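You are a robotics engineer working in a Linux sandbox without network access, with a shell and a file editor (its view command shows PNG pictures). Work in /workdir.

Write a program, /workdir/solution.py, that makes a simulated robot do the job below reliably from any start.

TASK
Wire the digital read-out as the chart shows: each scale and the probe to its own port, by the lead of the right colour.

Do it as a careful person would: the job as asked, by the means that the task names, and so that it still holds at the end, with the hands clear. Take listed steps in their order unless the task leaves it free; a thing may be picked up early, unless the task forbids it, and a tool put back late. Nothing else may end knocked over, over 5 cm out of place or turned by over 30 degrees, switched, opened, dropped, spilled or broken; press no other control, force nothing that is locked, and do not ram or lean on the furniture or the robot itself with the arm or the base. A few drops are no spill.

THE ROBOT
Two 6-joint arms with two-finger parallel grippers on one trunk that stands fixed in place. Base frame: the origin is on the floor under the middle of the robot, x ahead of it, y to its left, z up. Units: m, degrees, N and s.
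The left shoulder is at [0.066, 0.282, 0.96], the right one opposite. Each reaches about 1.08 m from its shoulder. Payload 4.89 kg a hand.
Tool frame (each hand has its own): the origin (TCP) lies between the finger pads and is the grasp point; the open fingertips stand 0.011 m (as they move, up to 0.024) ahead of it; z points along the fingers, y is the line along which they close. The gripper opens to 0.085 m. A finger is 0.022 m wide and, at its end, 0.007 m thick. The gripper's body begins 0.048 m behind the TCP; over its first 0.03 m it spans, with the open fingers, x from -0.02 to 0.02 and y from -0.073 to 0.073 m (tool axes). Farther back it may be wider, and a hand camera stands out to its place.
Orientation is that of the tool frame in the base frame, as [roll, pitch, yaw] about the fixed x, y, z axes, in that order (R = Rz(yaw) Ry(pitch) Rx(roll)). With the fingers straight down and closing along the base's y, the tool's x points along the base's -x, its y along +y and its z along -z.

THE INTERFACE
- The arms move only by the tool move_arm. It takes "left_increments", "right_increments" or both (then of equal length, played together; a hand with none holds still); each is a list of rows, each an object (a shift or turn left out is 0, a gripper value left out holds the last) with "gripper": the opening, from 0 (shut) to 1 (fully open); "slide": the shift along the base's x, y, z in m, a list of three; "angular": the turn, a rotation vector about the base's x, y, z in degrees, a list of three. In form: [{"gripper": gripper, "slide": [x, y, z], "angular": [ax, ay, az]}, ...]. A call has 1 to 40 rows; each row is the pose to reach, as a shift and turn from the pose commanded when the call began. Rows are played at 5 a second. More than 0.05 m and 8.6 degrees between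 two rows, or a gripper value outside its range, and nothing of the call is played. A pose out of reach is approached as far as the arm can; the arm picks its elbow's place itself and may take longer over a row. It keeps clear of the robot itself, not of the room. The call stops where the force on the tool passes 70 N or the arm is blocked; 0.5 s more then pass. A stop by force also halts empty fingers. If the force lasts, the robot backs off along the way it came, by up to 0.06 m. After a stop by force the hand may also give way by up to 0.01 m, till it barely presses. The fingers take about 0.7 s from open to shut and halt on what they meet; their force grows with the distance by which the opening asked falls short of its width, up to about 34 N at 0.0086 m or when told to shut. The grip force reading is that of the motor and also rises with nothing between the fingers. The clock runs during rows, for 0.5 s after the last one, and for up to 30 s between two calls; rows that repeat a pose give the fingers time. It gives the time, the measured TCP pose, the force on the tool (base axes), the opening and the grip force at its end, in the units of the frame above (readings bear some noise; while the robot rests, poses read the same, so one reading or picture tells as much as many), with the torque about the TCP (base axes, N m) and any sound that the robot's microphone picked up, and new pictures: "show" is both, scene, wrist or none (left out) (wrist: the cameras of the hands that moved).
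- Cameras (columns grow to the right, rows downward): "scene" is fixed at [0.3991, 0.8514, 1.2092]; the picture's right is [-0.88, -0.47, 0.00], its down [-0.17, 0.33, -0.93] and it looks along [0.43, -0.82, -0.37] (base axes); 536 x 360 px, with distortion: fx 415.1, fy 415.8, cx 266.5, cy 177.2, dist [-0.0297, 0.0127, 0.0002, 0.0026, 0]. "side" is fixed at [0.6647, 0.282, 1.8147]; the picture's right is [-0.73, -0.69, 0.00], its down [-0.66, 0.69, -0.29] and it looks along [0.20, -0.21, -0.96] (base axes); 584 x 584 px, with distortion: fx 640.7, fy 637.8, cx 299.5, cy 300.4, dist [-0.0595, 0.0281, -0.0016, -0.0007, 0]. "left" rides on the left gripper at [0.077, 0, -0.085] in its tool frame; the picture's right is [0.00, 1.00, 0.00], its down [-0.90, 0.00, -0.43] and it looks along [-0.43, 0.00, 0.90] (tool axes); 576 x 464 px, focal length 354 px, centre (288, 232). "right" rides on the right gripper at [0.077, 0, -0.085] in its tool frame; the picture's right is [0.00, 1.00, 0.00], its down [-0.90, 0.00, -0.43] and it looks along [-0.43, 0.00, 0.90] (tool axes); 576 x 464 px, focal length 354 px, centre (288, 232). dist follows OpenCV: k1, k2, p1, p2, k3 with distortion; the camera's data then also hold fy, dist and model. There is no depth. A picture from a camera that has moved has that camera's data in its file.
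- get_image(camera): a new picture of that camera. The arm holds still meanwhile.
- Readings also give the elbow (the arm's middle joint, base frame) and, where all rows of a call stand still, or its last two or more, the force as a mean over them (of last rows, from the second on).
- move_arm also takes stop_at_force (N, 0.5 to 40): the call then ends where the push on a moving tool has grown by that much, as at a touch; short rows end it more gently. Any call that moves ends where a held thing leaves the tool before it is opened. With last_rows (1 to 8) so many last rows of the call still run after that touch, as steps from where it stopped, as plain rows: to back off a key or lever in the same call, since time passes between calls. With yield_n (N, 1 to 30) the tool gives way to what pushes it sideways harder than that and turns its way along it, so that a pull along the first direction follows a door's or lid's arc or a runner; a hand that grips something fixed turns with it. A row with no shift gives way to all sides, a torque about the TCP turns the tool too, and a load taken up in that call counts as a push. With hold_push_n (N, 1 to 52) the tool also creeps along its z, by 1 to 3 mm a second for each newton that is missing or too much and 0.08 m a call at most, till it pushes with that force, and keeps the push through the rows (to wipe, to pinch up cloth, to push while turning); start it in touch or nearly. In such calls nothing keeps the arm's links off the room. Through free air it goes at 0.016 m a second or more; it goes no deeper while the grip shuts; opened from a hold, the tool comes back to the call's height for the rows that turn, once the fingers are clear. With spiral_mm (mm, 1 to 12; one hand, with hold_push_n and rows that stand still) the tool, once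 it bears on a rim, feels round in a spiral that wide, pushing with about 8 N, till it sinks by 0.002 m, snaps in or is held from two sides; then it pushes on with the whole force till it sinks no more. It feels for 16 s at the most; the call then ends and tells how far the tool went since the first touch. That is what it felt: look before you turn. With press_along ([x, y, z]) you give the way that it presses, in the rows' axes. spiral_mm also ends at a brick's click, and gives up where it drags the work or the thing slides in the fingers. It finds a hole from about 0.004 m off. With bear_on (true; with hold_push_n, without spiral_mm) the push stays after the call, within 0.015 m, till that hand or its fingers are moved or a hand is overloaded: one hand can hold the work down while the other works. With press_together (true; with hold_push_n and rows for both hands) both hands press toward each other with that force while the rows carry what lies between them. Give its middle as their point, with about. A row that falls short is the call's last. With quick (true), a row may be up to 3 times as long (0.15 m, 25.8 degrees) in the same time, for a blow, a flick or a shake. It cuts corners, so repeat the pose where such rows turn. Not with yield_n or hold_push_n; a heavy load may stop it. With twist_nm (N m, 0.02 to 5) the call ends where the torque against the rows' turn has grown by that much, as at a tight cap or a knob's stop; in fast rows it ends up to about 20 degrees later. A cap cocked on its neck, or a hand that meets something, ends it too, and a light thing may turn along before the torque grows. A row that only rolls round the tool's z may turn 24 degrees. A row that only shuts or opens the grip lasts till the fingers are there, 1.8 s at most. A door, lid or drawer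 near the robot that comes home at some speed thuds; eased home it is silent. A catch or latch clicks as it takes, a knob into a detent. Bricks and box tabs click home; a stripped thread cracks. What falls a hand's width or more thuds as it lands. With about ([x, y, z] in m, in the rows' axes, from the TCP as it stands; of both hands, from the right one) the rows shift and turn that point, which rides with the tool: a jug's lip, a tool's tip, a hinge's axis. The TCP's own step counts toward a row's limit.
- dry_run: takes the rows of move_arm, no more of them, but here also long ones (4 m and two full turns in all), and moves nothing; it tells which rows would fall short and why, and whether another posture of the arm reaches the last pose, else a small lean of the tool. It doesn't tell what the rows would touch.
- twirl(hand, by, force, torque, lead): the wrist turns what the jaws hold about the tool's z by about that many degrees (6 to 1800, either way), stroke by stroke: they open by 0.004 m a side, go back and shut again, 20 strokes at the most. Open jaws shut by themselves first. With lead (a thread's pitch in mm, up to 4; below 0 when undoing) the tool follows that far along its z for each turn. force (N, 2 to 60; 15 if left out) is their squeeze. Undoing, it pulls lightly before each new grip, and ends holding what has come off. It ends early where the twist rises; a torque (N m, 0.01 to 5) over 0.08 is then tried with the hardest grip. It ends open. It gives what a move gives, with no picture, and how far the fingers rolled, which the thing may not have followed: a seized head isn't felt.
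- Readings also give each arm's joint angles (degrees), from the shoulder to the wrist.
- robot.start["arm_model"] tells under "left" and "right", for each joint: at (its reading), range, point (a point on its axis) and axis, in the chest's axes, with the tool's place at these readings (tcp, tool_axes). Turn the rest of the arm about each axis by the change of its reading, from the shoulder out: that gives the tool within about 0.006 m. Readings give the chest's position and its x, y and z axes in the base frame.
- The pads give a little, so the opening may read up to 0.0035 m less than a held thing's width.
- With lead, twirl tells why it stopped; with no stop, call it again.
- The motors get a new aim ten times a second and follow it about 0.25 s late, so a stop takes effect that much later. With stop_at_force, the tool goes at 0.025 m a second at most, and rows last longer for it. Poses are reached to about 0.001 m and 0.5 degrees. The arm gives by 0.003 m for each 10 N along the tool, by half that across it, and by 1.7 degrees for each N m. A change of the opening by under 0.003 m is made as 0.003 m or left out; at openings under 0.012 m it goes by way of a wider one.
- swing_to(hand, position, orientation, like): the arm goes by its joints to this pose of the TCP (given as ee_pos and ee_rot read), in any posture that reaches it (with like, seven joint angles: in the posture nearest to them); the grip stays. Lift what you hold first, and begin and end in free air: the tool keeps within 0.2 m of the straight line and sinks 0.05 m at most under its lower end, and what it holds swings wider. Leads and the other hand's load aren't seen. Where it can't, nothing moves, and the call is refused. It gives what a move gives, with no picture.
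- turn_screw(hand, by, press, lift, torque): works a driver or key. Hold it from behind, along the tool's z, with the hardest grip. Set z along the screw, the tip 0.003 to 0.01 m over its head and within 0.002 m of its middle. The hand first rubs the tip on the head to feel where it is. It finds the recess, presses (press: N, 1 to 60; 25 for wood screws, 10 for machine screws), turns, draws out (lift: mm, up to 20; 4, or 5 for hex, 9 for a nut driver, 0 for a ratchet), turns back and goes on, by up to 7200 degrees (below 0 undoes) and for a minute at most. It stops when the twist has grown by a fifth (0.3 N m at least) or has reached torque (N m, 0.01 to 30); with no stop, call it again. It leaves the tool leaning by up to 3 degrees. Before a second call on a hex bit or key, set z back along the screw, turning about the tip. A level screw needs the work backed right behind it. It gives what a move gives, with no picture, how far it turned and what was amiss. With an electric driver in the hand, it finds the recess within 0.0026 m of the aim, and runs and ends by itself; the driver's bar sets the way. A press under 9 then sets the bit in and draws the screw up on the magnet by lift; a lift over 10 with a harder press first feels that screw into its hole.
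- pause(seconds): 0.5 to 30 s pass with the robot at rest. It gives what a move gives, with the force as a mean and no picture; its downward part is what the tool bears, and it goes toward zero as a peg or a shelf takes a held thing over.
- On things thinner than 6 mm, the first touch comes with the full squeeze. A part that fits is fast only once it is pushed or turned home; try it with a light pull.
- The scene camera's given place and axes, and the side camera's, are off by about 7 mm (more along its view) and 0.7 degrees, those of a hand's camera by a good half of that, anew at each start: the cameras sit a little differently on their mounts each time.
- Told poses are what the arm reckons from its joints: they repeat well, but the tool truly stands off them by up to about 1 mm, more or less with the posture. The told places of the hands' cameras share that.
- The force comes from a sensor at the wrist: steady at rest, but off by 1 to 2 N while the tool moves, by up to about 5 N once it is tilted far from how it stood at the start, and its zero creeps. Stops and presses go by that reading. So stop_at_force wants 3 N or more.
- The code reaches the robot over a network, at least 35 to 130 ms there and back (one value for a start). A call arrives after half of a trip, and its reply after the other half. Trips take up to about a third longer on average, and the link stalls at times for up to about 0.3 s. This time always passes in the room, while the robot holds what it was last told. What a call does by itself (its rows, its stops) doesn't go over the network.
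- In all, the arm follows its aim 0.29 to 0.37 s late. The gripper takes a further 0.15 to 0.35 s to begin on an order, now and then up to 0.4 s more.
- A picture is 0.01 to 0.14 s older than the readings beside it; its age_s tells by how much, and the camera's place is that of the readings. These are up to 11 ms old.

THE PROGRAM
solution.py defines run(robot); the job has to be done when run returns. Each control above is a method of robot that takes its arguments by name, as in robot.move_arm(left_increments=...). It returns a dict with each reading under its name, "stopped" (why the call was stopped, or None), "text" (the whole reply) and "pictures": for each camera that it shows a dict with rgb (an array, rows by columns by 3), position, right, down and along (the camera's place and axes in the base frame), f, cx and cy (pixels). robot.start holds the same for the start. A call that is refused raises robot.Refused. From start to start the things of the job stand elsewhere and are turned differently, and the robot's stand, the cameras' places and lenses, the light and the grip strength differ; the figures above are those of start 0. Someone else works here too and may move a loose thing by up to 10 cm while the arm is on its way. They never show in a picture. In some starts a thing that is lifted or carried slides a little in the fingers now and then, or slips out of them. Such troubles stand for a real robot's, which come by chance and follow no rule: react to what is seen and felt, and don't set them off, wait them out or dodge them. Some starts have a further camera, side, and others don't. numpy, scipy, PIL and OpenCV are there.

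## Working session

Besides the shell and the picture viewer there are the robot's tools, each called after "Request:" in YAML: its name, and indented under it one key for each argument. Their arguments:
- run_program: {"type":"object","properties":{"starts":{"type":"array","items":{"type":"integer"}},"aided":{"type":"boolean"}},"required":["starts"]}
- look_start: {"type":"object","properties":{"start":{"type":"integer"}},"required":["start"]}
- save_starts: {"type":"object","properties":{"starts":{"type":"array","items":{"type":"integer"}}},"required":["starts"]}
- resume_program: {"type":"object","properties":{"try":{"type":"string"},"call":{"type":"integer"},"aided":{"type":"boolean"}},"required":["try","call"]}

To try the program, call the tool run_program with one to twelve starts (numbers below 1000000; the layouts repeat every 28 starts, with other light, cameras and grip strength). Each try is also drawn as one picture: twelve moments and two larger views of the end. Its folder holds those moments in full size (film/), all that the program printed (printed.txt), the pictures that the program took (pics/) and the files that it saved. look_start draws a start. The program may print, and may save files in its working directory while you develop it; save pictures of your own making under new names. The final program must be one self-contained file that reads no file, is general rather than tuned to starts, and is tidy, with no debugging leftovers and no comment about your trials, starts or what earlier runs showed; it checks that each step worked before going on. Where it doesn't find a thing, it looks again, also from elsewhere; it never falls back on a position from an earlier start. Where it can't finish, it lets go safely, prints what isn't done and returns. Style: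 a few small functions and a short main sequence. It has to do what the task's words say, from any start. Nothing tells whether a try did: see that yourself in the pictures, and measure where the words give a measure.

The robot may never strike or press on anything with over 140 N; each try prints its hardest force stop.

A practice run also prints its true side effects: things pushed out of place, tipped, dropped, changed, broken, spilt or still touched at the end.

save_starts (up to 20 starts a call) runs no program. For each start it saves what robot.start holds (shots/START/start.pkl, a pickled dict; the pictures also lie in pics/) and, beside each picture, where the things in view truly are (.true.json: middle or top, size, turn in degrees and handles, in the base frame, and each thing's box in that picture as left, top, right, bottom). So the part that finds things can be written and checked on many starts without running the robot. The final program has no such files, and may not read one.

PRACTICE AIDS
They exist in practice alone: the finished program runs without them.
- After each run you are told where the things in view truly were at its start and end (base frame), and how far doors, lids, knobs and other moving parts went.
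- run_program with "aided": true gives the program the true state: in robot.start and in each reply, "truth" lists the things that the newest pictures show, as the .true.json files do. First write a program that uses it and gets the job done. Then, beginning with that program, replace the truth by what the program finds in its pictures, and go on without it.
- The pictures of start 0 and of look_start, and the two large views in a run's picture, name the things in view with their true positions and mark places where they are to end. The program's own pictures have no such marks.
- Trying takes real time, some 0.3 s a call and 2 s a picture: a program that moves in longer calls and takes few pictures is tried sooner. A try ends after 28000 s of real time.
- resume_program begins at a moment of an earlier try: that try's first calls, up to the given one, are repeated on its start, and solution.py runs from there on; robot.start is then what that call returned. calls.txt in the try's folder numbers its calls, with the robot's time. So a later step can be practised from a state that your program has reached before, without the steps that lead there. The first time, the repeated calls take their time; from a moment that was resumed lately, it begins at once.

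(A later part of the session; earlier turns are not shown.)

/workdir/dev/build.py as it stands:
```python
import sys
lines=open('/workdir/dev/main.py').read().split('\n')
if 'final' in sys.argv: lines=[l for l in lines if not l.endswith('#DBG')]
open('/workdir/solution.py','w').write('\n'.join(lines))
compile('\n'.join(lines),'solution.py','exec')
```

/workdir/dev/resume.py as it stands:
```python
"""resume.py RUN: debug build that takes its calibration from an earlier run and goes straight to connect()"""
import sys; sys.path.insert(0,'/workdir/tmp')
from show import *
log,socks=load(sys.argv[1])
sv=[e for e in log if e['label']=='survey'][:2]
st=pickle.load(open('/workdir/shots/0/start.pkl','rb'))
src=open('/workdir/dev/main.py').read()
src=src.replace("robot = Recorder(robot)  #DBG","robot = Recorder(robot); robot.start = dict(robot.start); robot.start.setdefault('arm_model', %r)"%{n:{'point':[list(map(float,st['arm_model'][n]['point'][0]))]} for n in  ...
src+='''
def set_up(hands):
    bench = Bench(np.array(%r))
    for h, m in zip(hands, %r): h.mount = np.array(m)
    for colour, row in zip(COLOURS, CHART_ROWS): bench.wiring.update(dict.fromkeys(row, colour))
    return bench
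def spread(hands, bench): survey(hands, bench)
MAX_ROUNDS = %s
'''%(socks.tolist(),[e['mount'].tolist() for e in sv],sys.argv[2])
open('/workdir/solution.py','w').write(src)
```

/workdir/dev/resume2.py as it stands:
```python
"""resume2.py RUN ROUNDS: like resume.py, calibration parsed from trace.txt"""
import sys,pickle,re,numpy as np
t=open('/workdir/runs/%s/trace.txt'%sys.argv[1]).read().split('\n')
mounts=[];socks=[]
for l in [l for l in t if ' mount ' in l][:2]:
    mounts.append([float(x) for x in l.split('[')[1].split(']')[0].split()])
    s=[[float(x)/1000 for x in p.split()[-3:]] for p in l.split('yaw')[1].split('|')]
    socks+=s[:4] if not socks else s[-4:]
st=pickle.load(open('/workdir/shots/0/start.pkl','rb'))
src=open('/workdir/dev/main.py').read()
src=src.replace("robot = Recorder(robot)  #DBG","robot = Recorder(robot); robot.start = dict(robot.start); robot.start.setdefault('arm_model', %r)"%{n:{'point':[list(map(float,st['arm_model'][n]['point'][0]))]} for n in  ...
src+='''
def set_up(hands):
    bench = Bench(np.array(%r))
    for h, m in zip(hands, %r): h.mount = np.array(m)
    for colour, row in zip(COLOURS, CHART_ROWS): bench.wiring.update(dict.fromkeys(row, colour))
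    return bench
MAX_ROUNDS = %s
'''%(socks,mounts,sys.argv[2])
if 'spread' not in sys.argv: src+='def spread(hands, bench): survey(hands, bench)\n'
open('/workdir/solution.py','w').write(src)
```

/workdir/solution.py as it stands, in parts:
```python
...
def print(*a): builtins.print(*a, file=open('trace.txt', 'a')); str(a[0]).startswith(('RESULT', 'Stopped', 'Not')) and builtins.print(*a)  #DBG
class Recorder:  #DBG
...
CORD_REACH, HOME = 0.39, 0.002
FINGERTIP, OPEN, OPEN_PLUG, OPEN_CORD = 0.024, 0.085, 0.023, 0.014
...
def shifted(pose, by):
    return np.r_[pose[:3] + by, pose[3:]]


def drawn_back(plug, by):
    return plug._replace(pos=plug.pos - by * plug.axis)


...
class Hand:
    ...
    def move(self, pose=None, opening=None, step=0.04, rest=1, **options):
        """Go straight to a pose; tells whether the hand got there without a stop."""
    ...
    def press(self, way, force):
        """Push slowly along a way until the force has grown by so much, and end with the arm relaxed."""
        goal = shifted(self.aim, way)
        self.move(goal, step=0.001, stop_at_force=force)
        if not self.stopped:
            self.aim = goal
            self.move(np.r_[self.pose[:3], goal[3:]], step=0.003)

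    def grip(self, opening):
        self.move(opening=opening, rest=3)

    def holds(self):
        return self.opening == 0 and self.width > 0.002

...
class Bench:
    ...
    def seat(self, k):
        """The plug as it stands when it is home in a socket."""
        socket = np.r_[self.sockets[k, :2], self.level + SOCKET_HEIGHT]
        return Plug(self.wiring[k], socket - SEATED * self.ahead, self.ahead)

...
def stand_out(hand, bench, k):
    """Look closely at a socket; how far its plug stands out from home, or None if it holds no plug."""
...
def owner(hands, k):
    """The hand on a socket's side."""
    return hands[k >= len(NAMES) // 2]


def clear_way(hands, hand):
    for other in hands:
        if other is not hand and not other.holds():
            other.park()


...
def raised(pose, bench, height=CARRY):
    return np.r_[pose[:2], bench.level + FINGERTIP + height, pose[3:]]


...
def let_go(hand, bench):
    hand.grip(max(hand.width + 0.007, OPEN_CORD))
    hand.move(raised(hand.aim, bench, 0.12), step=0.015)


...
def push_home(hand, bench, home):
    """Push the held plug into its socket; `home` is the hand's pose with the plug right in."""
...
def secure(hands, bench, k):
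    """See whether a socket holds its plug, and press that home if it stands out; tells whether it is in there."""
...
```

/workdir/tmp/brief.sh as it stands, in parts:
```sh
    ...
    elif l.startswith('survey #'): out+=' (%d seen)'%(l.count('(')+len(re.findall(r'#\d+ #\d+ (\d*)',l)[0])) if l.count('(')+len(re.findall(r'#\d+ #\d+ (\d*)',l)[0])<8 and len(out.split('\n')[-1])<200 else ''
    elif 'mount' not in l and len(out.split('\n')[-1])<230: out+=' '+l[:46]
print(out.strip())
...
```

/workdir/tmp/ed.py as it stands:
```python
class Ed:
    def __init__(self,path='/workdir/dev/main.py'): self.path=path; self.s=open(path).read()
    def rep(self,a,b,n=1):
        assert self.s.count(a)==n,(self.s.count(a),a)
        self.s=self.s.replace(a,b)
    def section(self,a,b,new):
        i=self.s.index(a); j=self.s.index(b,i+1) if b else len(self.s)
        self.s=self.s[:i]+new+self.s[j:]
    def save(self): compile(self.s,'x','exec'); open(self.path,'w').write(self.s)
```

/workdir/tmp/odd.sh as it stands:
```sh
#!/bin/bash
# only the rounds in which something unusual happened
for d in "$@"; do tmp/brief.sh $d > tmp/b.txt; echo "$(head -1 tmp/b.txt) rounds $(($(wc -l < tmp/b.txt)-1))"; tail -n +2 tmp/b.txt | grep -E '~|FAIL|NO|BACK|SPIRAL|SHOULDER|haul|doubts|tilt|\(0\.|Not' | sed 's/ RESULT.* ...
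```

```bash
cd /workdir; python - <<'E'
import sys; sys.path.insert(0,'/workdir/tmp')
from ed import Ed
e=Ed()
e.rep("""        self.width, self.stopped = reply[self.name + '_width'], reply.get('stopped')
""","""        self.width, self.force = reply[self.name + '_width'], np.array(reply[self.name + '_force'])
        self.stopped = reply.get('stopped')
""")
e.section("    def press(self, way, force):","    def grip(self",'''    def press(self, way, distance, force):
        """Push along a way in short steps, keeping straight and giving way to the sides; end with the arm relaxed."""
        start, goal, unloaded = self.pose, self.aim, self.force
        for _ in range(int((distance + force * GIVE) / PUSH_STEP) + 3):
            load = self.force - unloaded
            if -load @ way > force or (self.pose - start)[:3] @ way > distance:
                break
            goal = goal + np.r_[PUSH_STEP * way + 0.6 * GIVE * (load - (load @ way) * way), (start - self.pose)[3:]]
            self.move(goal, step=0.0016)
            self.aim = goal
            print('      step %.1f' % (1000 * (distance - (self.pose - start)[:3] @ way)), (self.force - unloaded).round(1), np.degrees(self.pose - start)[3:].round(1), 'w%.1f' % (1000 * self.width), self.stopped or '')  #DBG
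            if self.stopped:
                self.aim = self.pose
                break
        self.move(shifted(self.pose, 0.001 * way), step=0.003)
        print('      relaxed', (self.force - unloaded).round(1))  #DBG

''')
e.rep("PULL, MAX_ROUNDS = 7, 48\n","GIVE, PUSH_STEP = 0.0003, 0.003  # the arm gives by GIVE for each newton\nPULL, PUSH, MAX_ROUNDS = 7, 38, 48\n")
e.section("def push_home(","def secure(",'''def push_home(hand, bench, home):
    """Push the held plug into its socket, given the hand's pose with the plug right in; tells whether it entered."""
    def short():
        return (home - hand.pose)[:3] @ bench.ahead

    hand.move(shifted(hand.aim, (short() - 0.003) * bench.ahead), step=0.001, stop_at_force=10)
    print('   push 12 short %.1f' % (1000 * short()), hand.force, '' if hand.stopped else 'NOSTOP')  #DBG
    if short() > ENTERED:
        hand.move(rest=3, hold_push_n=20, spiral_mm=6, press_along=bench.ahead.tolist())
        print('   SPIRAL short %.1f' % (1000 * short()), 1000 * (hand.pose - home)[:3], hand.force)  #DBG
    if short() > ENTERED or not hand.holds():
        return False
    hand.press(bench.ahead, short() + 0.003, PUSH)
    print('   push 30 short %.1f' % (1000 * short()))  #DBG
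    return True


def press_on_shoulder(hand, bench, seat, out):
    """Press a plug that stands out of its socket home, with the fingers behind its body."""
    grasp = bench.grasp(hand, drawn_back(seat, out + 0.03).pos, seat.axis)
    hand.move(raised(grasp.pose, bench), OPEN_PLUG)
    if hand.move(grasp.pose, step=0.004, stop_at_force=6):
        hand.grip(0.009)
        hand.press(seat.axis, out + 0.008, PUSH + 8)
        print('   SHOULDER', 1000 * (hand.pose - grasp.pose)[:3], hand.width)  #DBG
    let_go(hand, bench)


''')
e.rep("press_on_shoulder(hand, bench, drawn_back(bench.seat(k), out))","press_on_shoulder(hand, bench, bench.seat(k), out)")
e.rep("CORD_REACH, HOME = 0.39, 0.002","CORD_REACH, ENTERED, HOME = 0.39, 0.0103, 0.002")
e.save()
E
python dev/resume2.py 019_start36 1; cat >> solution.py <<'E'

def run(robot):
    robot = Recorder(robot); robot.start = dict(robot.start); robot.start.setdefault('arm_model', {n: {'point': [[0.066, 0.282 * s, 0]]} for n, s in (('left', 1), ('right', -1))})
    hands = [Hand(robot, 'left'), Hand(robot, 'right')]; bench = set_up(hands); hand = hands[0]
    secure(hands, bench, 1)
E
```

```text
(no output)
```

Request:
resume_program:
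  try: "019_start36"
  call: 272
  aided: true

```text
start 36: the program ran to its end; ended at 630 s after 17 calls; force stops 1, the hardest at 70 N; side effects: none; picture: runs/024_start36/film.png
truly, at the start (base frame, m): red lead middle [0.754, 0.034, 0.743]; red plug middle [0.751, 0.293, 0.748], turned -180.0 degrees; red plug middle [0.756, -0.225, 0.748], turned 1.0 degrees; green lead middle [0.701, 0.078, 0.744]; green plug middle [0.704, 0.336, 0.748], turned 177.0 degrees; green plug middle [0.687, -0.179, 0.748], turned -14.0 degrees; blue lead middle [0.796, -0.114, 0.743]; blue plug middle [0.802, 0.145, 0.748], turned 179.0 degrees; blue plug middle [0.79, -0.373, 0.748], turned -1.0 degrees; yellow lead middle [0.678, -0.044, 0.743]; yellow plug middle [0.639, 0.207, 0.748], turned -156.0 degrees; yellow plug middle [0.66, -0.301, 0.748], turned -5.0 degrees
truly, at the end (base frame, m): red lead middle [0.72, 0.226, 0.749]; red plug middle [0.75, 0.475, 0.748], turned -13.0 degrees; red plug middle [0.83, 0.058, 0.774], turned 97.0 degrees; green lead middle [0.693, 0.102, 0.754]; green plug middle [0.83, 0.195, 0.773], turned -76.0 degrees; green plug middle [0.83, 0.006, 0.774], turned 95.0 degrees; blue lead middle [0.707, -0.217, 0.748]; blue plug middle [0.83, -0.046, 0.773], turned -65.0 degrees; blue plug middle [0.726, -0.466, 0.748], turned -167.0 degrees; yellow lead middle [0.69, -0.265, 0.749]; yellow plug middle [0.83, -0.098, 0.774], turned -86.0 degrees; yellow plug middle [0.669, -0.517, 0.748], turned -178.0 degrees; wiring chart middle [1.179, 0.052, 0.888], turned -89.0 degrees
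```

```bash
cd /workdir; cat runs/024_start36/trace.txt | cut -c1-130
```

```text
   seat 1 score 0.91 [ 3.4 -0.3  0. ] #3
      step 9.0 [-2.8 -0.5  1.6] [-0.  -0.1 -0.1] w8.8 
      step 7.9 [-8.4  0.1  1.1] [ 0.  -0.4 -0. ] w9.5 
   ~ 9 left [0.791 0.195 0.794 0.001 0.272 0.001] [ 0.786  0.195  0.794 -0.001  0.255  0.003] [-16.7, 0.0, 4.6] None
      step 7.1 [-16.4   0.3   4.1] [-0.  -0.7  0.3] w10.4 
   ~ 10 left [ 0.794  0.195  0.794  0.001  0.285 -0.004] [ 0.787  0.195  0.794  0.002  0.26  -0.005] [-24.5, 0.9, 4.2] None
      step 6.4 [-24.2   1.2   3.7] [ 0.1 -0.4 -0.2] w10.8 
   ~ 11 left [ 0.797  0.195  0.795 -0.001  0.292 -0.001] [ 0.787  0.195  0.794 -0.005  0.258  0.   ] [-33.0, 1.4, 4.6] None
      step 6.3 [-32.7   1.7   4.1] [-0.3 -0.5  0.1] w10.8 
   ~ 12 left [ 0.8    0.195  0.796  0.003  0.3   -0.002] [0.789 0.195 0.798 0.    0.264 0.   ] [-7.9, -0.5, 6.4] stopped in row 3 
      step 4.2 [-7.6 -0.2  5.9] [ 0.  -0.2  0.1] w0.0 stopped in row 3 (left hand): the force on the tool passed its limit at 70 N
   ~ 13 left [0.79  0.195 0.798 0.    0.264 0.   ] [0.79  0.195 0.797 0.    0.264 0.   ] [-0.2, -0.2, 0.1] stopped in row 2 (left 
      relaxed [ 0.1  0.1 -0.4]
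   SHOULDER [ 8.2055 -0.3457  3.9458] 0.0101
   seat 1 score 0.87 [ 0.3 -1.3  0. ] #17
```

```bash
cd /workdir; python - <<'E'
import sys; sys.path.insert(0,'/workdir/tmp')
from ed import Ed
e=Ed()
e.rep("if step > 0.001 and (reply['stopped']","if step > 0.0017 and (reply['stopped']")
e.rep("hand.move(shifted(hand.aim, (short() - 0.003) * bench.ahead), step=0.001, stop_at_force=10)","hand.move(shifted(hand.aim, (short() - 0.006) * bench.ahead), step=0.001, stop_at_force=12)")
e.section("def press_on_shoulder(","    bench.seated.pop(k, None)",'''def press_again(hand, bench, plug, behind, opening, distance):
    """Close the fingers on a plug in its socket, so far behind its middle, and push it on."""
    grasp = bench.grasp(hand, drawn_back(plug, behind).pos, plug.axis)
    hand.move(raised(grasp.pose, bench), OPEN_PLUG)
    if hand.move(grasp.pose, step=0.004, stop_at_force=6):
        hand.grip(opening)
        hand.press(plug.axis, distance, PUSH)
        print('   SHOULDER' if opening else '   REGRIP', 1000 * (hand.pose - grasp.pose)[:3], hand.width)  #DBG
    let_go(hand, bench)


def secure(hands, bench, k):
    """See whether a socket holds its plug, and press that home if it stands out; tells whether it is in there."""
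    hand = owner(hands, k)
    clear_way(hands, hand)
    out = stand_out(hand, bench, k)
    for allowed, behind, opening in ((HOME / 2, 0.004, 0), (HOME, 0.03, 0.009)):  # by the body, then from behind it
        if out is not None and out > allowed:
            press_again(hand, bench, drawn_back(bench.seat(k), out), behind, opening, out + 0.007)
            out = stand_out(hand, bench, k)
''')
e.save()
E
cat > tmp/tail_secure.txt <<'E'

def run(robot):
    robot = Recorder(robot); robot.start = dict(robot.start); robot.start.setdefault('arm_model', {n: {'point': [[0.066, 0.282 * s, 0]]} for n, s in (('left', 1), ('right', -1))})
    hands = [Hand(robot, 'left'), Hand(robot, 'right')]; bench = set_up(hands); hand = hands[0]
    if hand.width < 0.02:
        hand.opening = 0
        push_home(hand, bench, shifted(hand.pose, 0.0245 * bench.ahead)); let_go(hand, bench)
    secure(hands, bench, 1)
E
python dev/resume2.py 019_start36 1; cat tmp/tail_secure.txt >> solution.py
```

```text
(no output)
```

Request:
resume_program:
  try: "019_start36"
  call: 272
  aided: true

```text
start 36: the program ran to its end; ended at 631 s after 18 calls; force stops 0; side effects: none; picture: runs/025_start36/film.png
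truly, at the start (base frame, m): red lead middle [0.754, 0.034, 0.743]; red plug middle [0.751, 0.293, 0.748], turned -180.0 degrees; red plug middle [0.756, -0.225, 0.748], turned 1.0 degrees; green lead middle [0.701, 0.078, 0.744]; green plug middle [0.704, 0.336, 0.748], turned 177.0 degrees; green plug middle [0.687, -0.179, 0.748], turned -14.0 degrees; blue lead middle [0.796, -0.114, 0.743]; blue plug middle [0.802, 0.145, 0.748], turned 179.0 degrees; blue plug middle [0.79, -0.373, 0.748], turned -1.0 degrees; yellow lead middle [0.678, -0.044, 0.743]; yellow plug middle [0.639, 0.207, 0.748], turned -156.0 degrees; yellow plug middle [0.66, -0.301, 0.748], turned -5.0 degrees
truly, at the end (base frame, m): red lead middle [0.72, 0.226, 0.749]; red plug middle [0.75, 0.475, 0.748], turned -13.0 degrees; red plug middle [0.83, 0.058, 0.774], turned 97.0 degrees; green lead middle [0.693, 0.101, 0.756]; green plug middle [0.83, 0.195, 0.774], turned -90.0 degrees; green plug middle [0.83, 0.006, 0.774], turned 95.0 degrees; blue lead middle [0.707, -0.217, 0.748]; blue plug middle [0.83, -0.046, 0.773], turned -65.0 degrees; blue plug middle [0.726, -0.466, 0.748], turned -167.0 degrees; yellow lead middle [0.69, -0.265, 0.749]; yellow plug middle [0.83, -0.098, 0.774], turned -86.0 degrees; yellow plug middle [0.669, -0.517, 0.748], turned -178.0 degrees; wiring chart middle [1.179, 0.052, 0.888], turned -89.0 degrees
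```

Request:
resume_program:
  try: "019_start36"
  call: 265
  aided: true

```text
start 36: the program ran to its end; ended at 605 s after 13 calls; force stops 0; side effects: none; picture: runs/026_start36/film.png
truly, at the start (base frame, m): red lead middle [0.754, 0.034, 0.743]; red plug middle [0.751, 0.293, 0.748], turned -180.0 degrees; red plug middle [0.756, -0.225, 0.748], turned 1.0 degrees; green lead middle [0.701, 0.078, 0.744]; green plug middle [0.704, 0.336, 0.748], turned 177.0 degrees; green plug middle [0.687, -0.179, 0.748], turned -14.0 degrees; blue lead middle [0.796, -0.114, 0.743]; blue plug middle [0.802, 0.145, 0.748], turned 179.0 degrees; blue plug middle [0.79, -0.373, 0.748], turned -1.0 degrees; yellow lead middle [0.678, -0.044, 0.743]; yellow plug middle [0.639, 0.207, 0.748], turned -156.0 degrees; yellow plug middle [0.66, -0.301, 0.748], turned -5.0 degrees
truly, at the end (base frame, m): red lead middle [0.72, 0.226, 0.749]; red plug middle [0.75, 0.475, 0.748], turned -13.0 degrees; red plug middle [0.83, 0.058, 0.774], turned 97.0 degrees; green lead middle [0.693, 0.101, 0.755]; green plug middle [0.83, 0.195, 0.773], turned -77.0 degrees; green plug middle [0.83, 0.006, 0.774], turned 95.0 degrees; blue lead middle [0.707, -0.217, 0.748]; blue plug middle [0.83, -0.046, 0.773], turned -65.0 degrees; blue plug middle [0.726, -0.466, 0.748], turned -167.0 degrees; yellow lead middle [0.69, -0.265, 0.749]; yellow plug middle [0.83, -0.098, 0.774], turned -86.0 degrees; yellow plug middle [0.669, -0.517, 0.748], turned -178.0 degrees; wiring chart middle [1.179, 0.052, 0.888], turned -89.0 degrees
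```

```bash
cd /workdir; cat runs/025_start36/trace.txt runs/026_start36/trace.txt | cut -c1-130
```

```text
   seat 1 score 0.91 [ 3.4 -0.3  0. ] #3
      step 10.3 [-9.3  0.1  1.9] [ 0.  -0.3  0.1] w16.0 
      step 10.2 [-19.5   0.3   2.8] [-0.  -0.6 -0.1] w16.0 
      step 9.5 [-29.1   1.9   3.9] [-0.  -0.7 -0.1] w16.0 
      step 4.7 [-18.2  -0.5  -0.7] [-0.2  0.2 -0.2] w15.7 
      step 4.1 [-29.5   1.2   3.1] [ 0.3 -0.5  0. ] w15.7 
      step 1.6 [-29.4   0.4   2.4] [-0.2  0.3  0.2] w15.7 
      step -1.5 [-30.    1.4   1.9] [ 0.2 -0.2 -0.1] w15.7 
      relaxed [-4.3  1.2 -0.1]
   REGRIP [11.7055 -0.169   1.0458] 0.0157
   seat 1 score 0.92 [-0.5  0.3  0. ] #18
   push 12 short 9.5 [-9.3 -1.3  1.4] NOSTOP
      step 9.6 [-2.   2.1  0.5] [0.1 0.  0.1] w16.0 
      step 8.7 [-8.1  1.1  0.1] [ 0.  -0.4  0.1] w16.0 
      step 7.8 [-14.5   1.2   0.2] [ 0.  -0.5 -0.3] w16.0 
      step 6.6 [-19.4   2.    1.7] [-0.1 -0.6  0.1] w16.0 
      step 2.5 [-13.4   0.4   0.8] [-0.3  0.1  0.1] w15.7 
      step -0.1 [-18.7   0.8  -0.2] [-0.   0.  -0.1] w15.7 
      relaxed [-5.3  2.3  0.8]
   push 30 short -3.2
   ~ 10 left [ 0.82   0.195  0.884 -0.001  0.255 -0.002] [ 0.824  0.195  0.884 -0.002  0.26   0.   ] [-0.3, -0.2, 0.0] None
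   seat 1 score 0.90 [-0.3 -0.5  0. ] #13
```

```bash
cd /workdir; python - <<'E'
import sys; sys.path.insert(0,'/workdir/tmp')
from ed import Ed
e=Ed()
e.rep("    hand.move(shifted(hand.aim, (short() - 0.006) * bench.ahead), step=0.001, stop_at_force=12)\n    print('   push 12 short %.1f' % (1000 * short()), hand.force, '' if hand.stopped else 'NOSTOP')  #DBG\n",
"    hand.press(bench.ahead, short() - 0.009, 12)\n    print('   push 12 short %.1f' % (1000 * short()), hand.force)  #DBG\n")
e.save()
E
python dev/build.py; sed -i "s/    elif 'mount' not in l and/    elif l.startswith(('step','relaxed')): pass\n    elif 'mount' not in l and/" tmp/brief.sh; sed -i "s/SHOULDER|/SHOULDER|REGRIP|/" tmp/odd.sh; rm -rf runs/00*/log.pkl runs/01[0-7]*/log.pkl runs/0[01]*/pics
```

```text
(no output)
```

Request:
run_program:
  starts: [46,47,48,49,50,51,52,53,55,64,82]

```text
start 46: the program ran to its end; ended at 1065 s after 566 calls; force stops 0; side effects: none; picture: runs/027_start46/film.png
truly, at the start (base frame, m): red lead middle [0.826, 0.126, 0.743]; red plug middle [0.797, 0.38, 0.748], turned -2.0 degrees; red plug middle [0.863, -0.127, 0.748], turned 1.0 degrees; green lead middle [0.717, 0.18, 0.743]; green plug middle [0.749, 0.438, 0.748], turned -7.0 degrees; green plug middle [0.686, -0.077, 0.748], turned 172.0 degrees; blue lead middle [0.817, -0.063, 0.744]; blue plug middle [0.854, 0.18, 0.748], turned -69.0 degrees; blue plug middle [0.869, -0.312, 0.748], turned 11.0 degrees; yellow lead middle [0.748, 0.104, 0.744]; yellow plug middle [0.712, 0.359, 0.748], turned -120.0 degrees; yellow plug middle [0.764, -0.154, 0.748], turned 3.0 degrees
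truly, at the end (base frame, m): red lead middle [0.75, 0.281, 0.755]; red plug middle [0.88, 0.405, 0.774], turned -90.0 degrees; red plug middle [0.88, 0.158, 0.774], turned 107.0 degrees; green lead middle [0.744, 0.202, 0.756]; green plug middle [0.88, 0.295, 0.774], turned -90.0 degrees; green plug middle [0.88, 0.106, 0.774], turned 114.0 degrees; blue lead middle [0.744, -0.036, 0.755]; blue plug middle [0.88, 0.054, 0.774], turned 89.0 degrees; blue plug middle [0.88, -0.135, 0.774], turned -91.0 degrees; yellow lead middle [0.75, -0.121, 0.756]; yellow plug middle [0.88, 0.002, 0.774], turned -88.0 degrees; yellow plug middle [0.88, -0.245, 0.774], turned 90.0 degrees
RESULT t 1059.0

start 47: the program ran to its end; ended at 973 s after 512 calls; force stops 0; side effects: none; picture: runs/027_start47/film.png
truly, at the start (base frame, m): red lead middle [0.744, -0.071, 0.743]; red plug middle [0.736, 0.189, 0.748], turned -179.0 degrees; red plug middle [0.751, -0.329, 0.748], turned 2.0 degrees; green lead middle [0.683, -0.052, 0.744]; green plug middle [0.702, 0.205, 0.748], turned -8.0 degrees; green plug middle [0.656, -0.307, 0.748], turned 169.0 degrees; blue lead middle [0.784, -0.197, 0.743]; blue plug middle [0.774, 0.062, 0.748], turned -178.0 degrees; blue plug middle [0.795, -0.456, 0.748], turned 3.0 degrees; yellow lead middle [0.693, -0.207, 0.744]; yellow plug middle [0.726, 0.048, 0.748], turned 172.0 degrees; yellow plug middle [0.67, -0.464, 0.748], turned -10.0 degrees
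truly, at the end (base frame, m): red lead middle [0.7, 0.081, 0.755]; red plug middle [0.83, 0.205, 0.774], turned -90.0 degrees; red plug middle [0.83, -0.042, 0.774], turned 94.0 degrees; green lead middle [0.694, 0.002, 0.756]; green plug middle [0.83, 0.095, 0.774], turned -89.0 degrees; green plug middle [0.83, -0.094, 0.774], turned 108.0 degrees; blue lead middle [0.694, -0.237, 0.755]; blue plug middle [0.83, -0.146, 0.774], turned -81.0 degrees; blue plug middle [0.83, -0.335, 0.774], turned -91.0 degrees; yellow lead middle [0.701, -0.318, 0.756]; yellow plug middle [0.83, -0.198, 0.774], turned -53.0 degrees; yellow plug middle [0.83, -0.445, 0.774], turned -88.0 degrees
RESULT t 966.8

start 48: the program ran to its end; ended at 914 s after 504 calls; force stops 0; side effects: none; picture: runs/027_start48/film.png
truly, at the start (base frame, m): red lead middle [0.761, 0.026, 0.743]; red plug middle [0.727, 0.282, 0.748], turned -178.0 degrees; red plug middle [0.773, -0.231, 0.748], turned -3.0 degrees; green lead middle [0.648, -0.018, 0.743]; green plug middle [0.636, 0.241, 0.748], turned 3.0 degrees; green plug middle [0.661, -0.276, 0.748], turned -178.0 degrees; blue lead middle [0.805, -0.127, 0.743]; blue plug middle [0.79, 0.132, 0.748], turned -177.0 degrees; blue plug middle [0.82, -0.385, 0.748], turned 4.0 degrees; yellow lead middle [0.71, -0.043, 0.743]; yellow plug middle [0.703, 0.214, 0.748], turned -178.0 degrees; yellow plug middle [0.724, -0.3, 0.748], turned 4.0 degrees
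truly, at the end (base frame, m): red lead middle [0.7, 0.181, 0.755]; red plug middle [0.83, 0.305, 0.774], turned -90.0 degrees; red plug middle [0.83, 0.058, 0.774], turned 92.0 degrees; green lead middle [0.694, 0.101, 0.756]; green plug middle [0.83, 0.195, 0.774], turned -90.0 degrees; green plug middle [0.83, 0.006, 0.774], turned 93.0 degrees; blue lead middle [0.694, -0.135, 0.756]; blue plug middle [0.83, -0.046, 0.774], turned -87.0 degrees; blue plug middle [0.83, -0.235, 0.774], turned -90.0 degrees; yellow lead middle [0.7, -0.218, 0.755]; yellow plug middle [0.83, -0.098, 0.774], turned -85.0 degrees; yellow plug middle [0.83, -0.345, 0.774], turned -90.0 degrees
RESULT t 907.5

start 49: the program ran to its end; ended at 1473 s after 790 calls; force stops 0; side effects: none; picture: runs/027_start49/film.png
truly, at the start (base frame, m): red lead middle [0.749, 0.08, 0.744]; red plug middle [0.712, 0.336, 0.748], turned -174.0 degrees; red plug middle [0.827, -0.166, 0.748], turned 21.0 degrees; green lead middle [0.666, 0.006, 0.743]; green plug middle [0.669, 0.265, 0.748], turned 0.0 degrees; green plug middle [0.662, -0.253, 0.748], turned 178.0 degrees; blue lead middle [0.811, 0.004, 0.743]; blue plug middle [0.816, 0.261, 0.748], turned 179.0 degrees; blue plug middle [0.811, -0.254, 0.748], turned -2.0 degrees; yellow lead middle [0.757, -0.129, 0.744]; yellow plug middle [0.82, 0.123, 0.748], turned -149.0 degrees; yellow plug middle [0.7, -0.382, 0.748], turned -12.0 degrees
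truly, at the end (base frame, m): red lead middle [0.7, 0.181, 0.755]; red plug middle [0.83, 0.305, 0.774], turned -90.0 degrees; red plug middle [0.83, 0.058, 0.774], turned 93.0 degrees; green lead middle [0.694, 0.102, 0.756]; green plug middle [0.83, 0.195, 0.774], turned -88.0 degrees; green plug middle [0.83, 0.006, 0.774], turned 91.0 degrees; blue lead middle [0.771, -0.183, 0.764]; blue plug middle [0.831, -0.008, 0.752], turned 169.0 degrees; blue plug middle [0.83, -0.235, 0.774], turned -90.0 degrees; yellow lead middle [0.698, -0.224, 0.758]; yellow plug middle [0.826, -0.098, 0.773], turned -104.0 degrees; yellow plug middle [0.83, -0.345, 0.774], turned -91.0 degrees
Not finished, too many tries. No plug is home in: Z port, probe port.

start 50: the program ran to its end; ended at 921 s after 508 calls; force stops 0; side effects: none; picture: runs/027_start50/film.png
truly, at the start (base frame, m): red lead middle [0.733, 0.026, 0.743]; red plug middle [0.708, 0.284, 0.748], turned -174.0 degrees; red plug middle [0.748, -0.232, 0.748], turned 5.0 degrees; green lead middle [0.651, -0.107, 0.743]; green plug middle [0.656, 0.152, 0.748], turned -1.0 degrees; green plug middle [0.645, -0.366, 0.748], turned 178.0 degrees; blue lead middle [0.816, -0.058, 0.743]; blue plug middle [0.812, 0.201, 0.748], turned -179.0 degrees; blue plug middle [0.819, -0.317, 0.748], turned 1.0 degrees; yellow lead middle [0.733, -0.154, 0.746]; yellow plug middle [0.83, 0.083, 0.749], turned 172.0 degrees; yellow plug middle [0.696, -0.407, 0.748], turned -3.0 degrees
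truly, at the end (base frame, m): red lead middle [0.7, 0.181, 0.755]; red plug middle [0.83, 0.305, 0.774], turned -92.0 degrees; red plug middle [0.83, 0.058, 0.774], turned 92.0 degrees; green lead middle [0.694, 0.101, 0.756]; green plug middle [0.83, 0.195, 0.774], turned -89.0 degrees; green plug middle [0.83, 0.006, 0.774], turned 91.0 degrees; blue lead middle [0.692, -0.142, 0.761]; blue plug middle [0.83, -0.046, 0.774], turned -90.0 degrees; blue plug middle [0.83, -0.235, 0.774], turned -90.0 degrees; yellow lead middle [0.701, -0.222, 0.761]; yellow plug middle [0.83, -0.098, 0.774], turned 91.0 degrees; yellow plug middle [0.83, -0.345, 0.774], turned 90.0 degrees
RESULT t 914.7

start 51: the program ran to its end; ended at 955 s after 505 calls; force stops 0; side effects: none; picture: runs/027_start51/film.png
truly, at the start (base frame, m): red lead middle [0.746, 0.158, 0.743]; red plug middle [0.765, 0.416, 0.748], turned 176.0 degrees; red plug middle [0.727, -0.1, 0.748], turned -4.0 degrees; green lead middle [0.658, 0.195, 0.743]; green plug middle [0.642, 0.454, 0.748], turned 4.0 degrees; green plug middle [0.674, -0.063, 0.748], turned -177.0 degrees; blue lead middle [0.799, 0.098, 0.743]; blue plug middle [0.799, 0.357, 0.748], turned 180.0 degrees; blue plug middle [0.798, -0.161, 0.748], turned 0.0 degrees; yellow lead middle [0.71, -0.018, 0.743]; yellow plug middle [0.729, 0.241, 0.748], turned 176.0 degrees; yellow plug middle [0.691, -0.276, 0.748], turned -4.0 degrees
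truly, at the end (base frame, m): red lead middle [0.7, 0.281, 0.755]; red plug middle [0.83, 0.405, 0.774], turned -90.0 degrees; red plug middle [0.83, 0.158, 0.774], turned 92.0 degrees; green lead middle [0.694, 0.202, 0.756]; green plug middle [0.83, 0.295, 0.774], turned -89.0 degrees; green plug middle [0.83, 0.106, 0.774], turned 95.0 degrees; blue lead middle [0.693, -0.035, 0.756]; blue plug middle [0.83, 0.054, 0.774], turned -89.0 degrees; blue plug middle [0.83, -0.135, 0.773], turned -95.0 degrees; yellow lead middle [0.7, -0.119, 0.755]; yellow plug middle [0.83, 0.002, 0.774], turned -87.0 degrees; yellow plug middle [0.83, -0.245, 0.774], turned -90.0 degrees
RESULT t 948.1

start 52: the program ran to its end; ended at 1024 s after 534 calls; force stops 0; side effects: none; picture: runs/027_start52/film.png
truly, at the start (base frame, m): red lead middle [0.801, -0.122, 0.743]; red plug middle [0.826, 0.135, 0.748], turned -179.0 degrees; red plug middle [0.767, -0.379, 0.748], turned 170.0 degrees; green lead middle [0.651, -0.015, 0.743]; green plug middle [0.661, 0.244, 0.748], turned -2.0 degrees; green plug middle [0.641, -0.274, 0.748], turned 177.0 degrees; blue lead middle [0.778, -0.001, 0.743]; blue plug middle [0.773, 0.257, 0.748], turned -179.0 degrees; blue plug middle [0.788, -0.259, 0.748], turned 3.0 degrees; yellow lead middle [0.698, -0.134, 0.743]; yellow plug middle [0.696, 0.125, 0.748], turned -180.0 degrees; yellow plug middle [0.701, -0.393, 0.748], turned 1.0 degrees
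truly, at the end (base frame, m): red lead middle [0.7, 0.181, 0.755]; red plug middle [0.83, 0.305, 0.774], turned -90.0 degrees; red plug middle [0.83, 0.058, 0.774], turned 91.0 degrees; green lead middle [0.693, 0.101, 0.756]; green plug middle [0.83, 0.195, 0.774], turned -90.0 degrees; green plug middle [0.83, 0.006, 0.774], turned 94.0 degrees; blue lead middle [0.694, -0.137, 0.755]; blue plug middle [0.83, -0.046, 0.774], turned -87.0 degrees; blue plug middle [0.83, -0.235, 0.774], turned -91.0 degrees; yellow lead middle [0.701, -0.22, 0.756]; yellow plug middle [0.83, -0.098, 0.774], turned -87.0 degrees; yellow plug middle [0.83, -0.345, 0.774], turned 90.0 degrees
RESULT t 1017.7

start 53: the program ran to its end; ended at 976 s after 513 calls; force stops 0; side effects: none; picture: runs/027_start53/film.png
truly, at the start (base frame, m): red lead middle [0.824, 0.057, 0.743]; red plug middle [0.8, 0.315, 0.748], turned 0.0 degrees; red plug middle [0.839, -0.2, 0.749], turned -82.0 degrees; green lead middle [0.698, -0.022, 0.743]; green plug middle [0.731, 0.235, 0.748], turned -7.0 degrees; green plug middle [0.665, -0.278, 0.748], turned 172.0 degrees; blue lead middle [0.821, -0.077, 0.745]; blue plug middle [0.875, 0.171, 0.748], turned -17.0 degrees; blue plug middle [0.8, -0.332, 0.748], turned 178.0 degrees; yellow lead middle [0.827, -0.14, 0.745]; yellow plug middle [0.777, 0.111, 0.748], turned -162.0 degrees; yellow plug middle [0.852, -0.394, 0.748], turned -5.0 degrees
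truly, at the end (base frame, m): red lead middle [0.75, 0.131, 0.755]; red plug middle [0.88, 0.255, 0.774], turned -91.0 degrees; red plug middle [0.88, 0.008, 0.774], turned 95.0 degrees; green lead middle [0.744, 0.052, 0.756]; green plug middle [0.88, 0.145, 0.774], turned -89.0 degrees; green plug middle [0.88, -0.044, 0.774], turned 97.0 degrees; blue lead middle [0.752, -0.217, 0.755]; blue plug middle [0.88, -0.096, 0.774], turned 89.0 degrees; blue plug middle [0.88, -0.285, 0.774], turned 91.0 degrees; yellow lead middle [0.792, -0.296, 0.768]; yellow plug middle [0.88, -0.395, 0.774], turned 90.0 degrees; yellow plug middle [0.88, -0.148, 0.774], turned 90.0 degrees
RESULT t 970.1

start 55: the program ran to its end; ended at 1105 s after 561 calls; force stops 0; side effects: none; picture: runs/027_start55/film.png
truly, at the start (base frame, m): red lead middle [0.759, 0.009, 0.743]; red plug middle [0.764, 0.269, 0.748], turned 179.0 degrees; red plug middle [0.755, -0.249, 0.748], turned -1.0 degrees; green lead middle [0.686, 0.07, 0.744]; green plug middle [0.699, 0.326, 0.748], turned -175.0 degrees; green plug middle [0.614, -0.176, 0.748], turned -23.0 degrees; blue lead middle [0.807, -0.108, 0.743]; blue plug middle [0.817, 0.15, 0.748], turned 178.0 degrees; blue plug middle [0.796, -0.367, 0.748], turned -2.0 degrees; yellow lead middle [0.674, -0.055, 0.743]; yellow plug middle [0.632, 0.2, 0.748], turned -171.0 degrees; yellow plug middle [0.712, -0.311, 0.748], turned 9.0 degrees
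truly, at the end (base frame, m): red lead middle [0.7, 0.181, 0.755]; red plug middle [0.83, 0.305, 0.774], turned -91.0 degrees; red plug middle [0.83, 0.058, 0.774], turned 93.0 degrees; green lead middle [0.694, 0.102, 0.756]; green plug middle [0.83, 0.195, 0.774], turned -89.0 degrees; green plug middle [0.83, 0.006, 0.774], turned 93.0 degrees; blue lead middle [0.694, -0.136, 0.755]; blue plug middle [0.83, -0.046, 0.774], turned 89.0 degrees; blue plug middle [0.83, -0.235, 0.774], turned -90.0 degrees; yellow lead middle [0.7, -0.219, 0.756]; yellow plug middle [0.83, -0.098, 0.774], turned -86.0 degrees; yellow plug middle [0.83, -0.345, 0.774], turned -90.0 degrees
RESULT t 1098.3

start 64: the program ran to its end; ended at 907 s after 487 calls; force stops 0; side effects: none; picture: runs/027_start64/film.png
truly, at the start (base frame, m): red lead middle [0.754, 0.034, 0.743]; red plug middle [0.751, 0.293, 0.748], turned -180.0 degrees; red plug middle [0.756, -0.225, 0.748], turned 1.0 degrees; green lead middle [0.701, 0.078, 0.744]; green plug middle [0.704, 0.336, 0.748], turned 177.0 degrees; green plug middle [0.687, -0.179, 0.748], turned -14.0 degrees; blue lead middle [0.796, -0.114, 0.743]; blue plug middle [0.802, 0.145, 0.748], turned 179.0 degrees; blue plug middle [0.79, -0.373, 0.748], turned -1.0 degrees; yellow lead middle [0.678, -0.044, 0.743]; yellow plug middle [0.639, 0.207, 0.748], turned -156.0 degrees; yellow plug middle [0.66, -0.301, 0.748], turned -5.0 degrees
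truly, at the end (base frame, m): red lead middle [0.7, 0.181, 0.755]; red plug middle [0.83, 0.305, 0.774], turned -90.0 degrees; red plug middle [0.83, 0.058, 0.774], turned 94.0 degrees; green lead middle [0.694, 0.102, 0.756]; green plug middle [0.83, 0.195, 0.774], turned -89.0 degrees; green plug middle [0.83, 0.006, 0.774], turned 95.0 degrees; blue lead middle [0.694, -0.137, 0.755]; blue plug middle [0.83, -0.046, 0.774], turned -86.0 degrees; blue plug middle [0.83, -0.235, 0.774], turned -91.0 degrees; yellow lead middle [0.7, -0.219, 0.757]; yellow plug middle [0.83, -0.098, 0.774], turned -87.0 degrees; yellow plug middle [0.83, -0.345, 0.774], turned -90.0 degrees
RESULT t 900.4

start 82: the program ran to its end; ended at 1009 s after 529 calls; force stops 0; side effects: none; picture: runs/027_start82/film.png
truly, at the start (base frame, m): red lead middle [0.733, 0.045, 0.745]; red plug middle [0.766, 0.3, 0.748], turned -12.0 degrees; red plug middle [0.722, -0.211, 0.748], turned 178.0 degrees; green lead middle [0.676, -0.001, 0.743]; green plug middle [0.673, 0.258, 0.748], turned 1.0 degrees; green plug middle [0.68, -0.26, 0.748], turned 180.0 degrees; blue lead middle [0.808, -0.036, 0.743]; blue plug middle [0.806, 0.223, 0.748], turned -180.0 degrees; blue plug middle [0.811, -0.295, 0.748], turned 1.0 degrees; yellow lead middle [0.724, -0.054, 0.747]; yellow plug middle [0.71, 0.204, 0.748], turned -171.0 degrees; yellow plug middle [0.736, -0.311, 0.748], turned 4.0 degrees
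truly, at the end (base frame, m): red lead middle [0.701, 0.18, 0.76]; red plug middle [0.83, 0.305, 0.774], turned 90.0 degrees; red plug middle [0.83, 0.058, 0.774], turned 85.0 degrees; green lead middle [0.694, 0.102, 0.756]; green plug middle [0.83, 0.195, 0.774], turned -88.0 degrees; green plug middle [0.83, 0.006, 0.774], turned 93.0 degrees; blue lead middle [0.694, -0.135, 0.756]; blue plug middle [0.83, -0.046, 0.774], turned 89.0 degrees; blue plug middle [0.83, -0.235, 0.774], turned 92.0 degrees; yellow lead middle [0.7, -0.222, 0.76]; yellow plug middle [0.83, -0.098, 0.774], turned -91.0 degrees; yellow plug middle [0.83, -0.345, 0.774], turned -90.0 degrees
RESULT t 1003.0
```

```bash
cd /workdir; tmp/brief.sh 027_start49 | cut -c1-200 | head -34; tmp/odd.sh $(cd runs; ls -d 027_* | grep -v 49)
```

```text
== 027_start49
r y(-141,-352,-103)>out #69 TUG 0 roll 0 [ 1. -182.] 0.0
l r(-133,345,95)>out #86 TUG 0 roll 0 [ 4. 189.] 0.0
l g(-174,276,89)>out #103 TUG 0 roll 0 [-14. 247.] 0.0
r b(-33,-227,-89)>out #120 TUG 11 roll 20 [ -73. -307.] 0.0
r blue>hold #137
l r(-117,401,91)>out #143 TUG 0 roll 0 [ 1. 133.] 0.0
l r(-63,43,-82)>in #162 TUG 0 roll 0 [-53. -24.] 0.0
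r b(-73,-37,83)>in #179 TUG 0 roll 0 [-32. -29.] 0.0
l r(-115,17,-83)>2 #196 h-1.0 h-0.8 p8.7 p-3.2 s-0.1
r y(-84,-91,56)>5 #234 TUG 0 roll 0 [-50. -69.] 0.0 w4.3
r y(-139,-156,44)>5 #251 h-0.5 h-1.1 p6.5 p-3.4 s2. REGRIP [11.8442 -0.0956 -2.999 ] 0.0155 s3.2 SHOULDER [ 2.549   0.1924 -1.399 ] 0.0099 s3.5
l g(-177,27,-88)>3 #319 h-0.4 h-0.7 p9.0 p-4.5 s0.4
r b(-2,-8,100)>4 #358 NO TUG GRASP
r b(-3,-9,100)>4 #365 NO TUG GRASP
r b(-2,-9,100)>4 #372 NO TUG GRASP
l g(-193,428,89)>1 #379 h-0.1 h-0.3 p8.5 p-5.4 s-0.3
r b(-109,-473,-109)>6 #418 h-0.5 h-1.0 p7.0 p-3.1 s-0.2
l r(-117,488,79)>0 #456 h-0.4 h-1.4 p6.6 p-3.3 s0.
r y(-179,-475,-85)>7 #494 h-0.6 h-0.3 p6.8 p-4.7 s-0.3
r b(-3,-8,106)>4 #532 NO TUG GRASP
r b(-3,-8,105)>4 #539 NO TUG GRASP
r b(-3,-8,105)>4 #546 NO TUG GRASP
r b(-3,-8,106)>4 #553 NO TUG GRASP
r b(-3,-8,105)>4 #560 NO TUG GRASP
r b(-3,-8,105)>4 #567 NO TUG GRASP
r b(-3,-8,106)>4 #574 NO TUG GRASP
r b(-3,-8,105)>4 #581 NO TUG GRASP
r b(-3,-8,105)>4 #588 NO TUG GRASP
r b(-2,-8,105)>4 #595 NO TUG GRASP
r b(-3,-8,106)>4 #602 NO TUG GRASP
r b(-3,-8,106)>4 #609 NO TUG GRASP
r b(-3,-8,106)>4 #616 NO TUG GRASP
r b(-3,-8,106)>4 #623 NO TUG GRASP
== 027_start46 rounds 20
l g(-143,416,91)>out #143 TUG 0 roll 0 [ 4. 119.] 0.0 ~146
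l r(-91,406,87)>out #193 TUG 0 roll 0 [ 0. 105.] 0.0 ~196
== 027_start47 rounds 15
== 027_start48 rounds 14
l r(-86,41,-85)>2 #154 h-1.8 ~162 BACK
== 027_start50 rounds 14
l g(-186,163,88)>out #103 TUG 0 roll 0 [ -1. 359.] 0.0 ~106
r b(-25,-289,-89)>out #120 TUG 11 roll 20 [ -68. -245.] 0.0 survey doubts 5 0.45819464409301913 s-0.2
r b(-119,-445,-81)>6 #369 h-0.6 h-0.9(0.70#380) p7.0 p-4.0 s-0.
== 027_start51 rounds 14
r y(-131,-41,87)>5 #193 h-0.9 ~201 BACK
== 027_start52 rounds 16
r b(-122,-2,93)>4 #301 h-0.3 ~309 BACK
== 027_start53 rounds 15
== 027_start55 rounds 19
== 027_start64 rounds 13
== 027_start82 rounds 16
```

View /workdir/runs/027_start49/film.png

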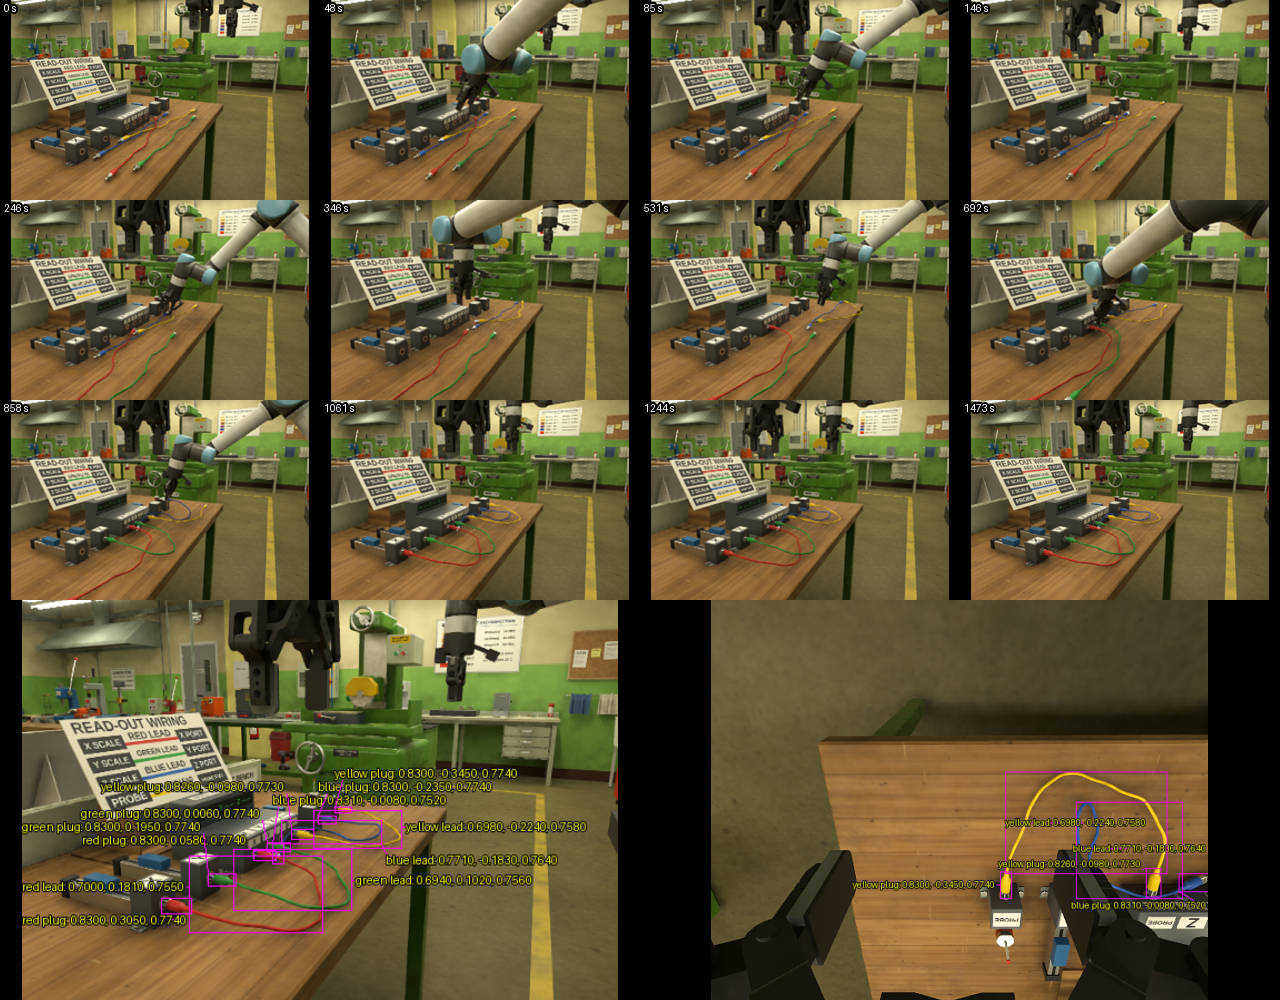

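```bash
cd /workdir; sed -n '/^job right y(-139,-156/,/^job left g(-177,27/p' runs/027_start49/trace.txt | grep -v -E "step" | cut -c1-170; grep "^survey" runs/027_start49/trace.txt | sed -n 8,11p;  python tmp/show.py 027_start49 4 0.68 close tug hand n=232-290 358 532 2>&1 | tail -3
```

```text
job right y(-139,-156,44) -> 5
   close #251
   refit 0.92 [-0.4 -0.3  0.1] pitch -0.5 yaw -0.2 #253
   gripped 15.8 off [ 0.1 -0.2  0.2] [-1.5, 0.6, 1.2] 32.7
   in hand 0.88 -0.5 #258
   in hand 0.84 -1.1 #262
      relaxed [-4.6  0.   0.4]
   push 12 short 6.5 [-6.6  0.6  0.5]
      relaxed [ 0.5 -0.5  0.4]
   push 30 short -3.4
   seat 5 score 0.92 [2.  1.1 0. ] #283
      relaxed [-3.4  0.9  0.1]
   REGRIP [11.8442 -0.0956 -2.999 ] 0.0155
   seat 5 score 0.93 [3.2 0.9 0. ] #299
      relaxed [-5.1  0.   0.5]
   SHOULDER [ 2.549   0.1924 -1.399 ] 0.0099
   seat 5 score 0.91 [3.5 1.8 0. ] #312
survey #315 #316 25 r(-117,488,79) g(-177,27,-88) g(-189,524,86) b(-109,-473,-109) b(-4,3,98) y(-179,-475,-85)
job left g(-177,27,-88) -> 3
survey #192 #193  r(-114,513,89) r(-115,17,-83) g(-177,27,-89) g(-189,524,86) b(-106,-64,83) b(-103,-559,-94) y(-137,-557,-76) y(-84,-91,55)
survey #230 #231 2 r(-117,488,78) g(-177,28,-88) g(-189,524,86) b(-106,-65,82) b(-103,-559,-93) y(-137,-557,-76) y(-84,-91,56)
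survey #247 #248 2 r(-117,488,79) g(-189,524,86) g(-177,28,-88) b(-124,-62,98) b(-124,-559,-87) y(-160,-571,-41) y(-139,-156,44)
survey #315 #316 25 r(-117,488,79) g(-177,27,-88) g(-189,524,86) b(-109,-473,-109) b(-4,3,98) y(-179,-475,-85)
5
```

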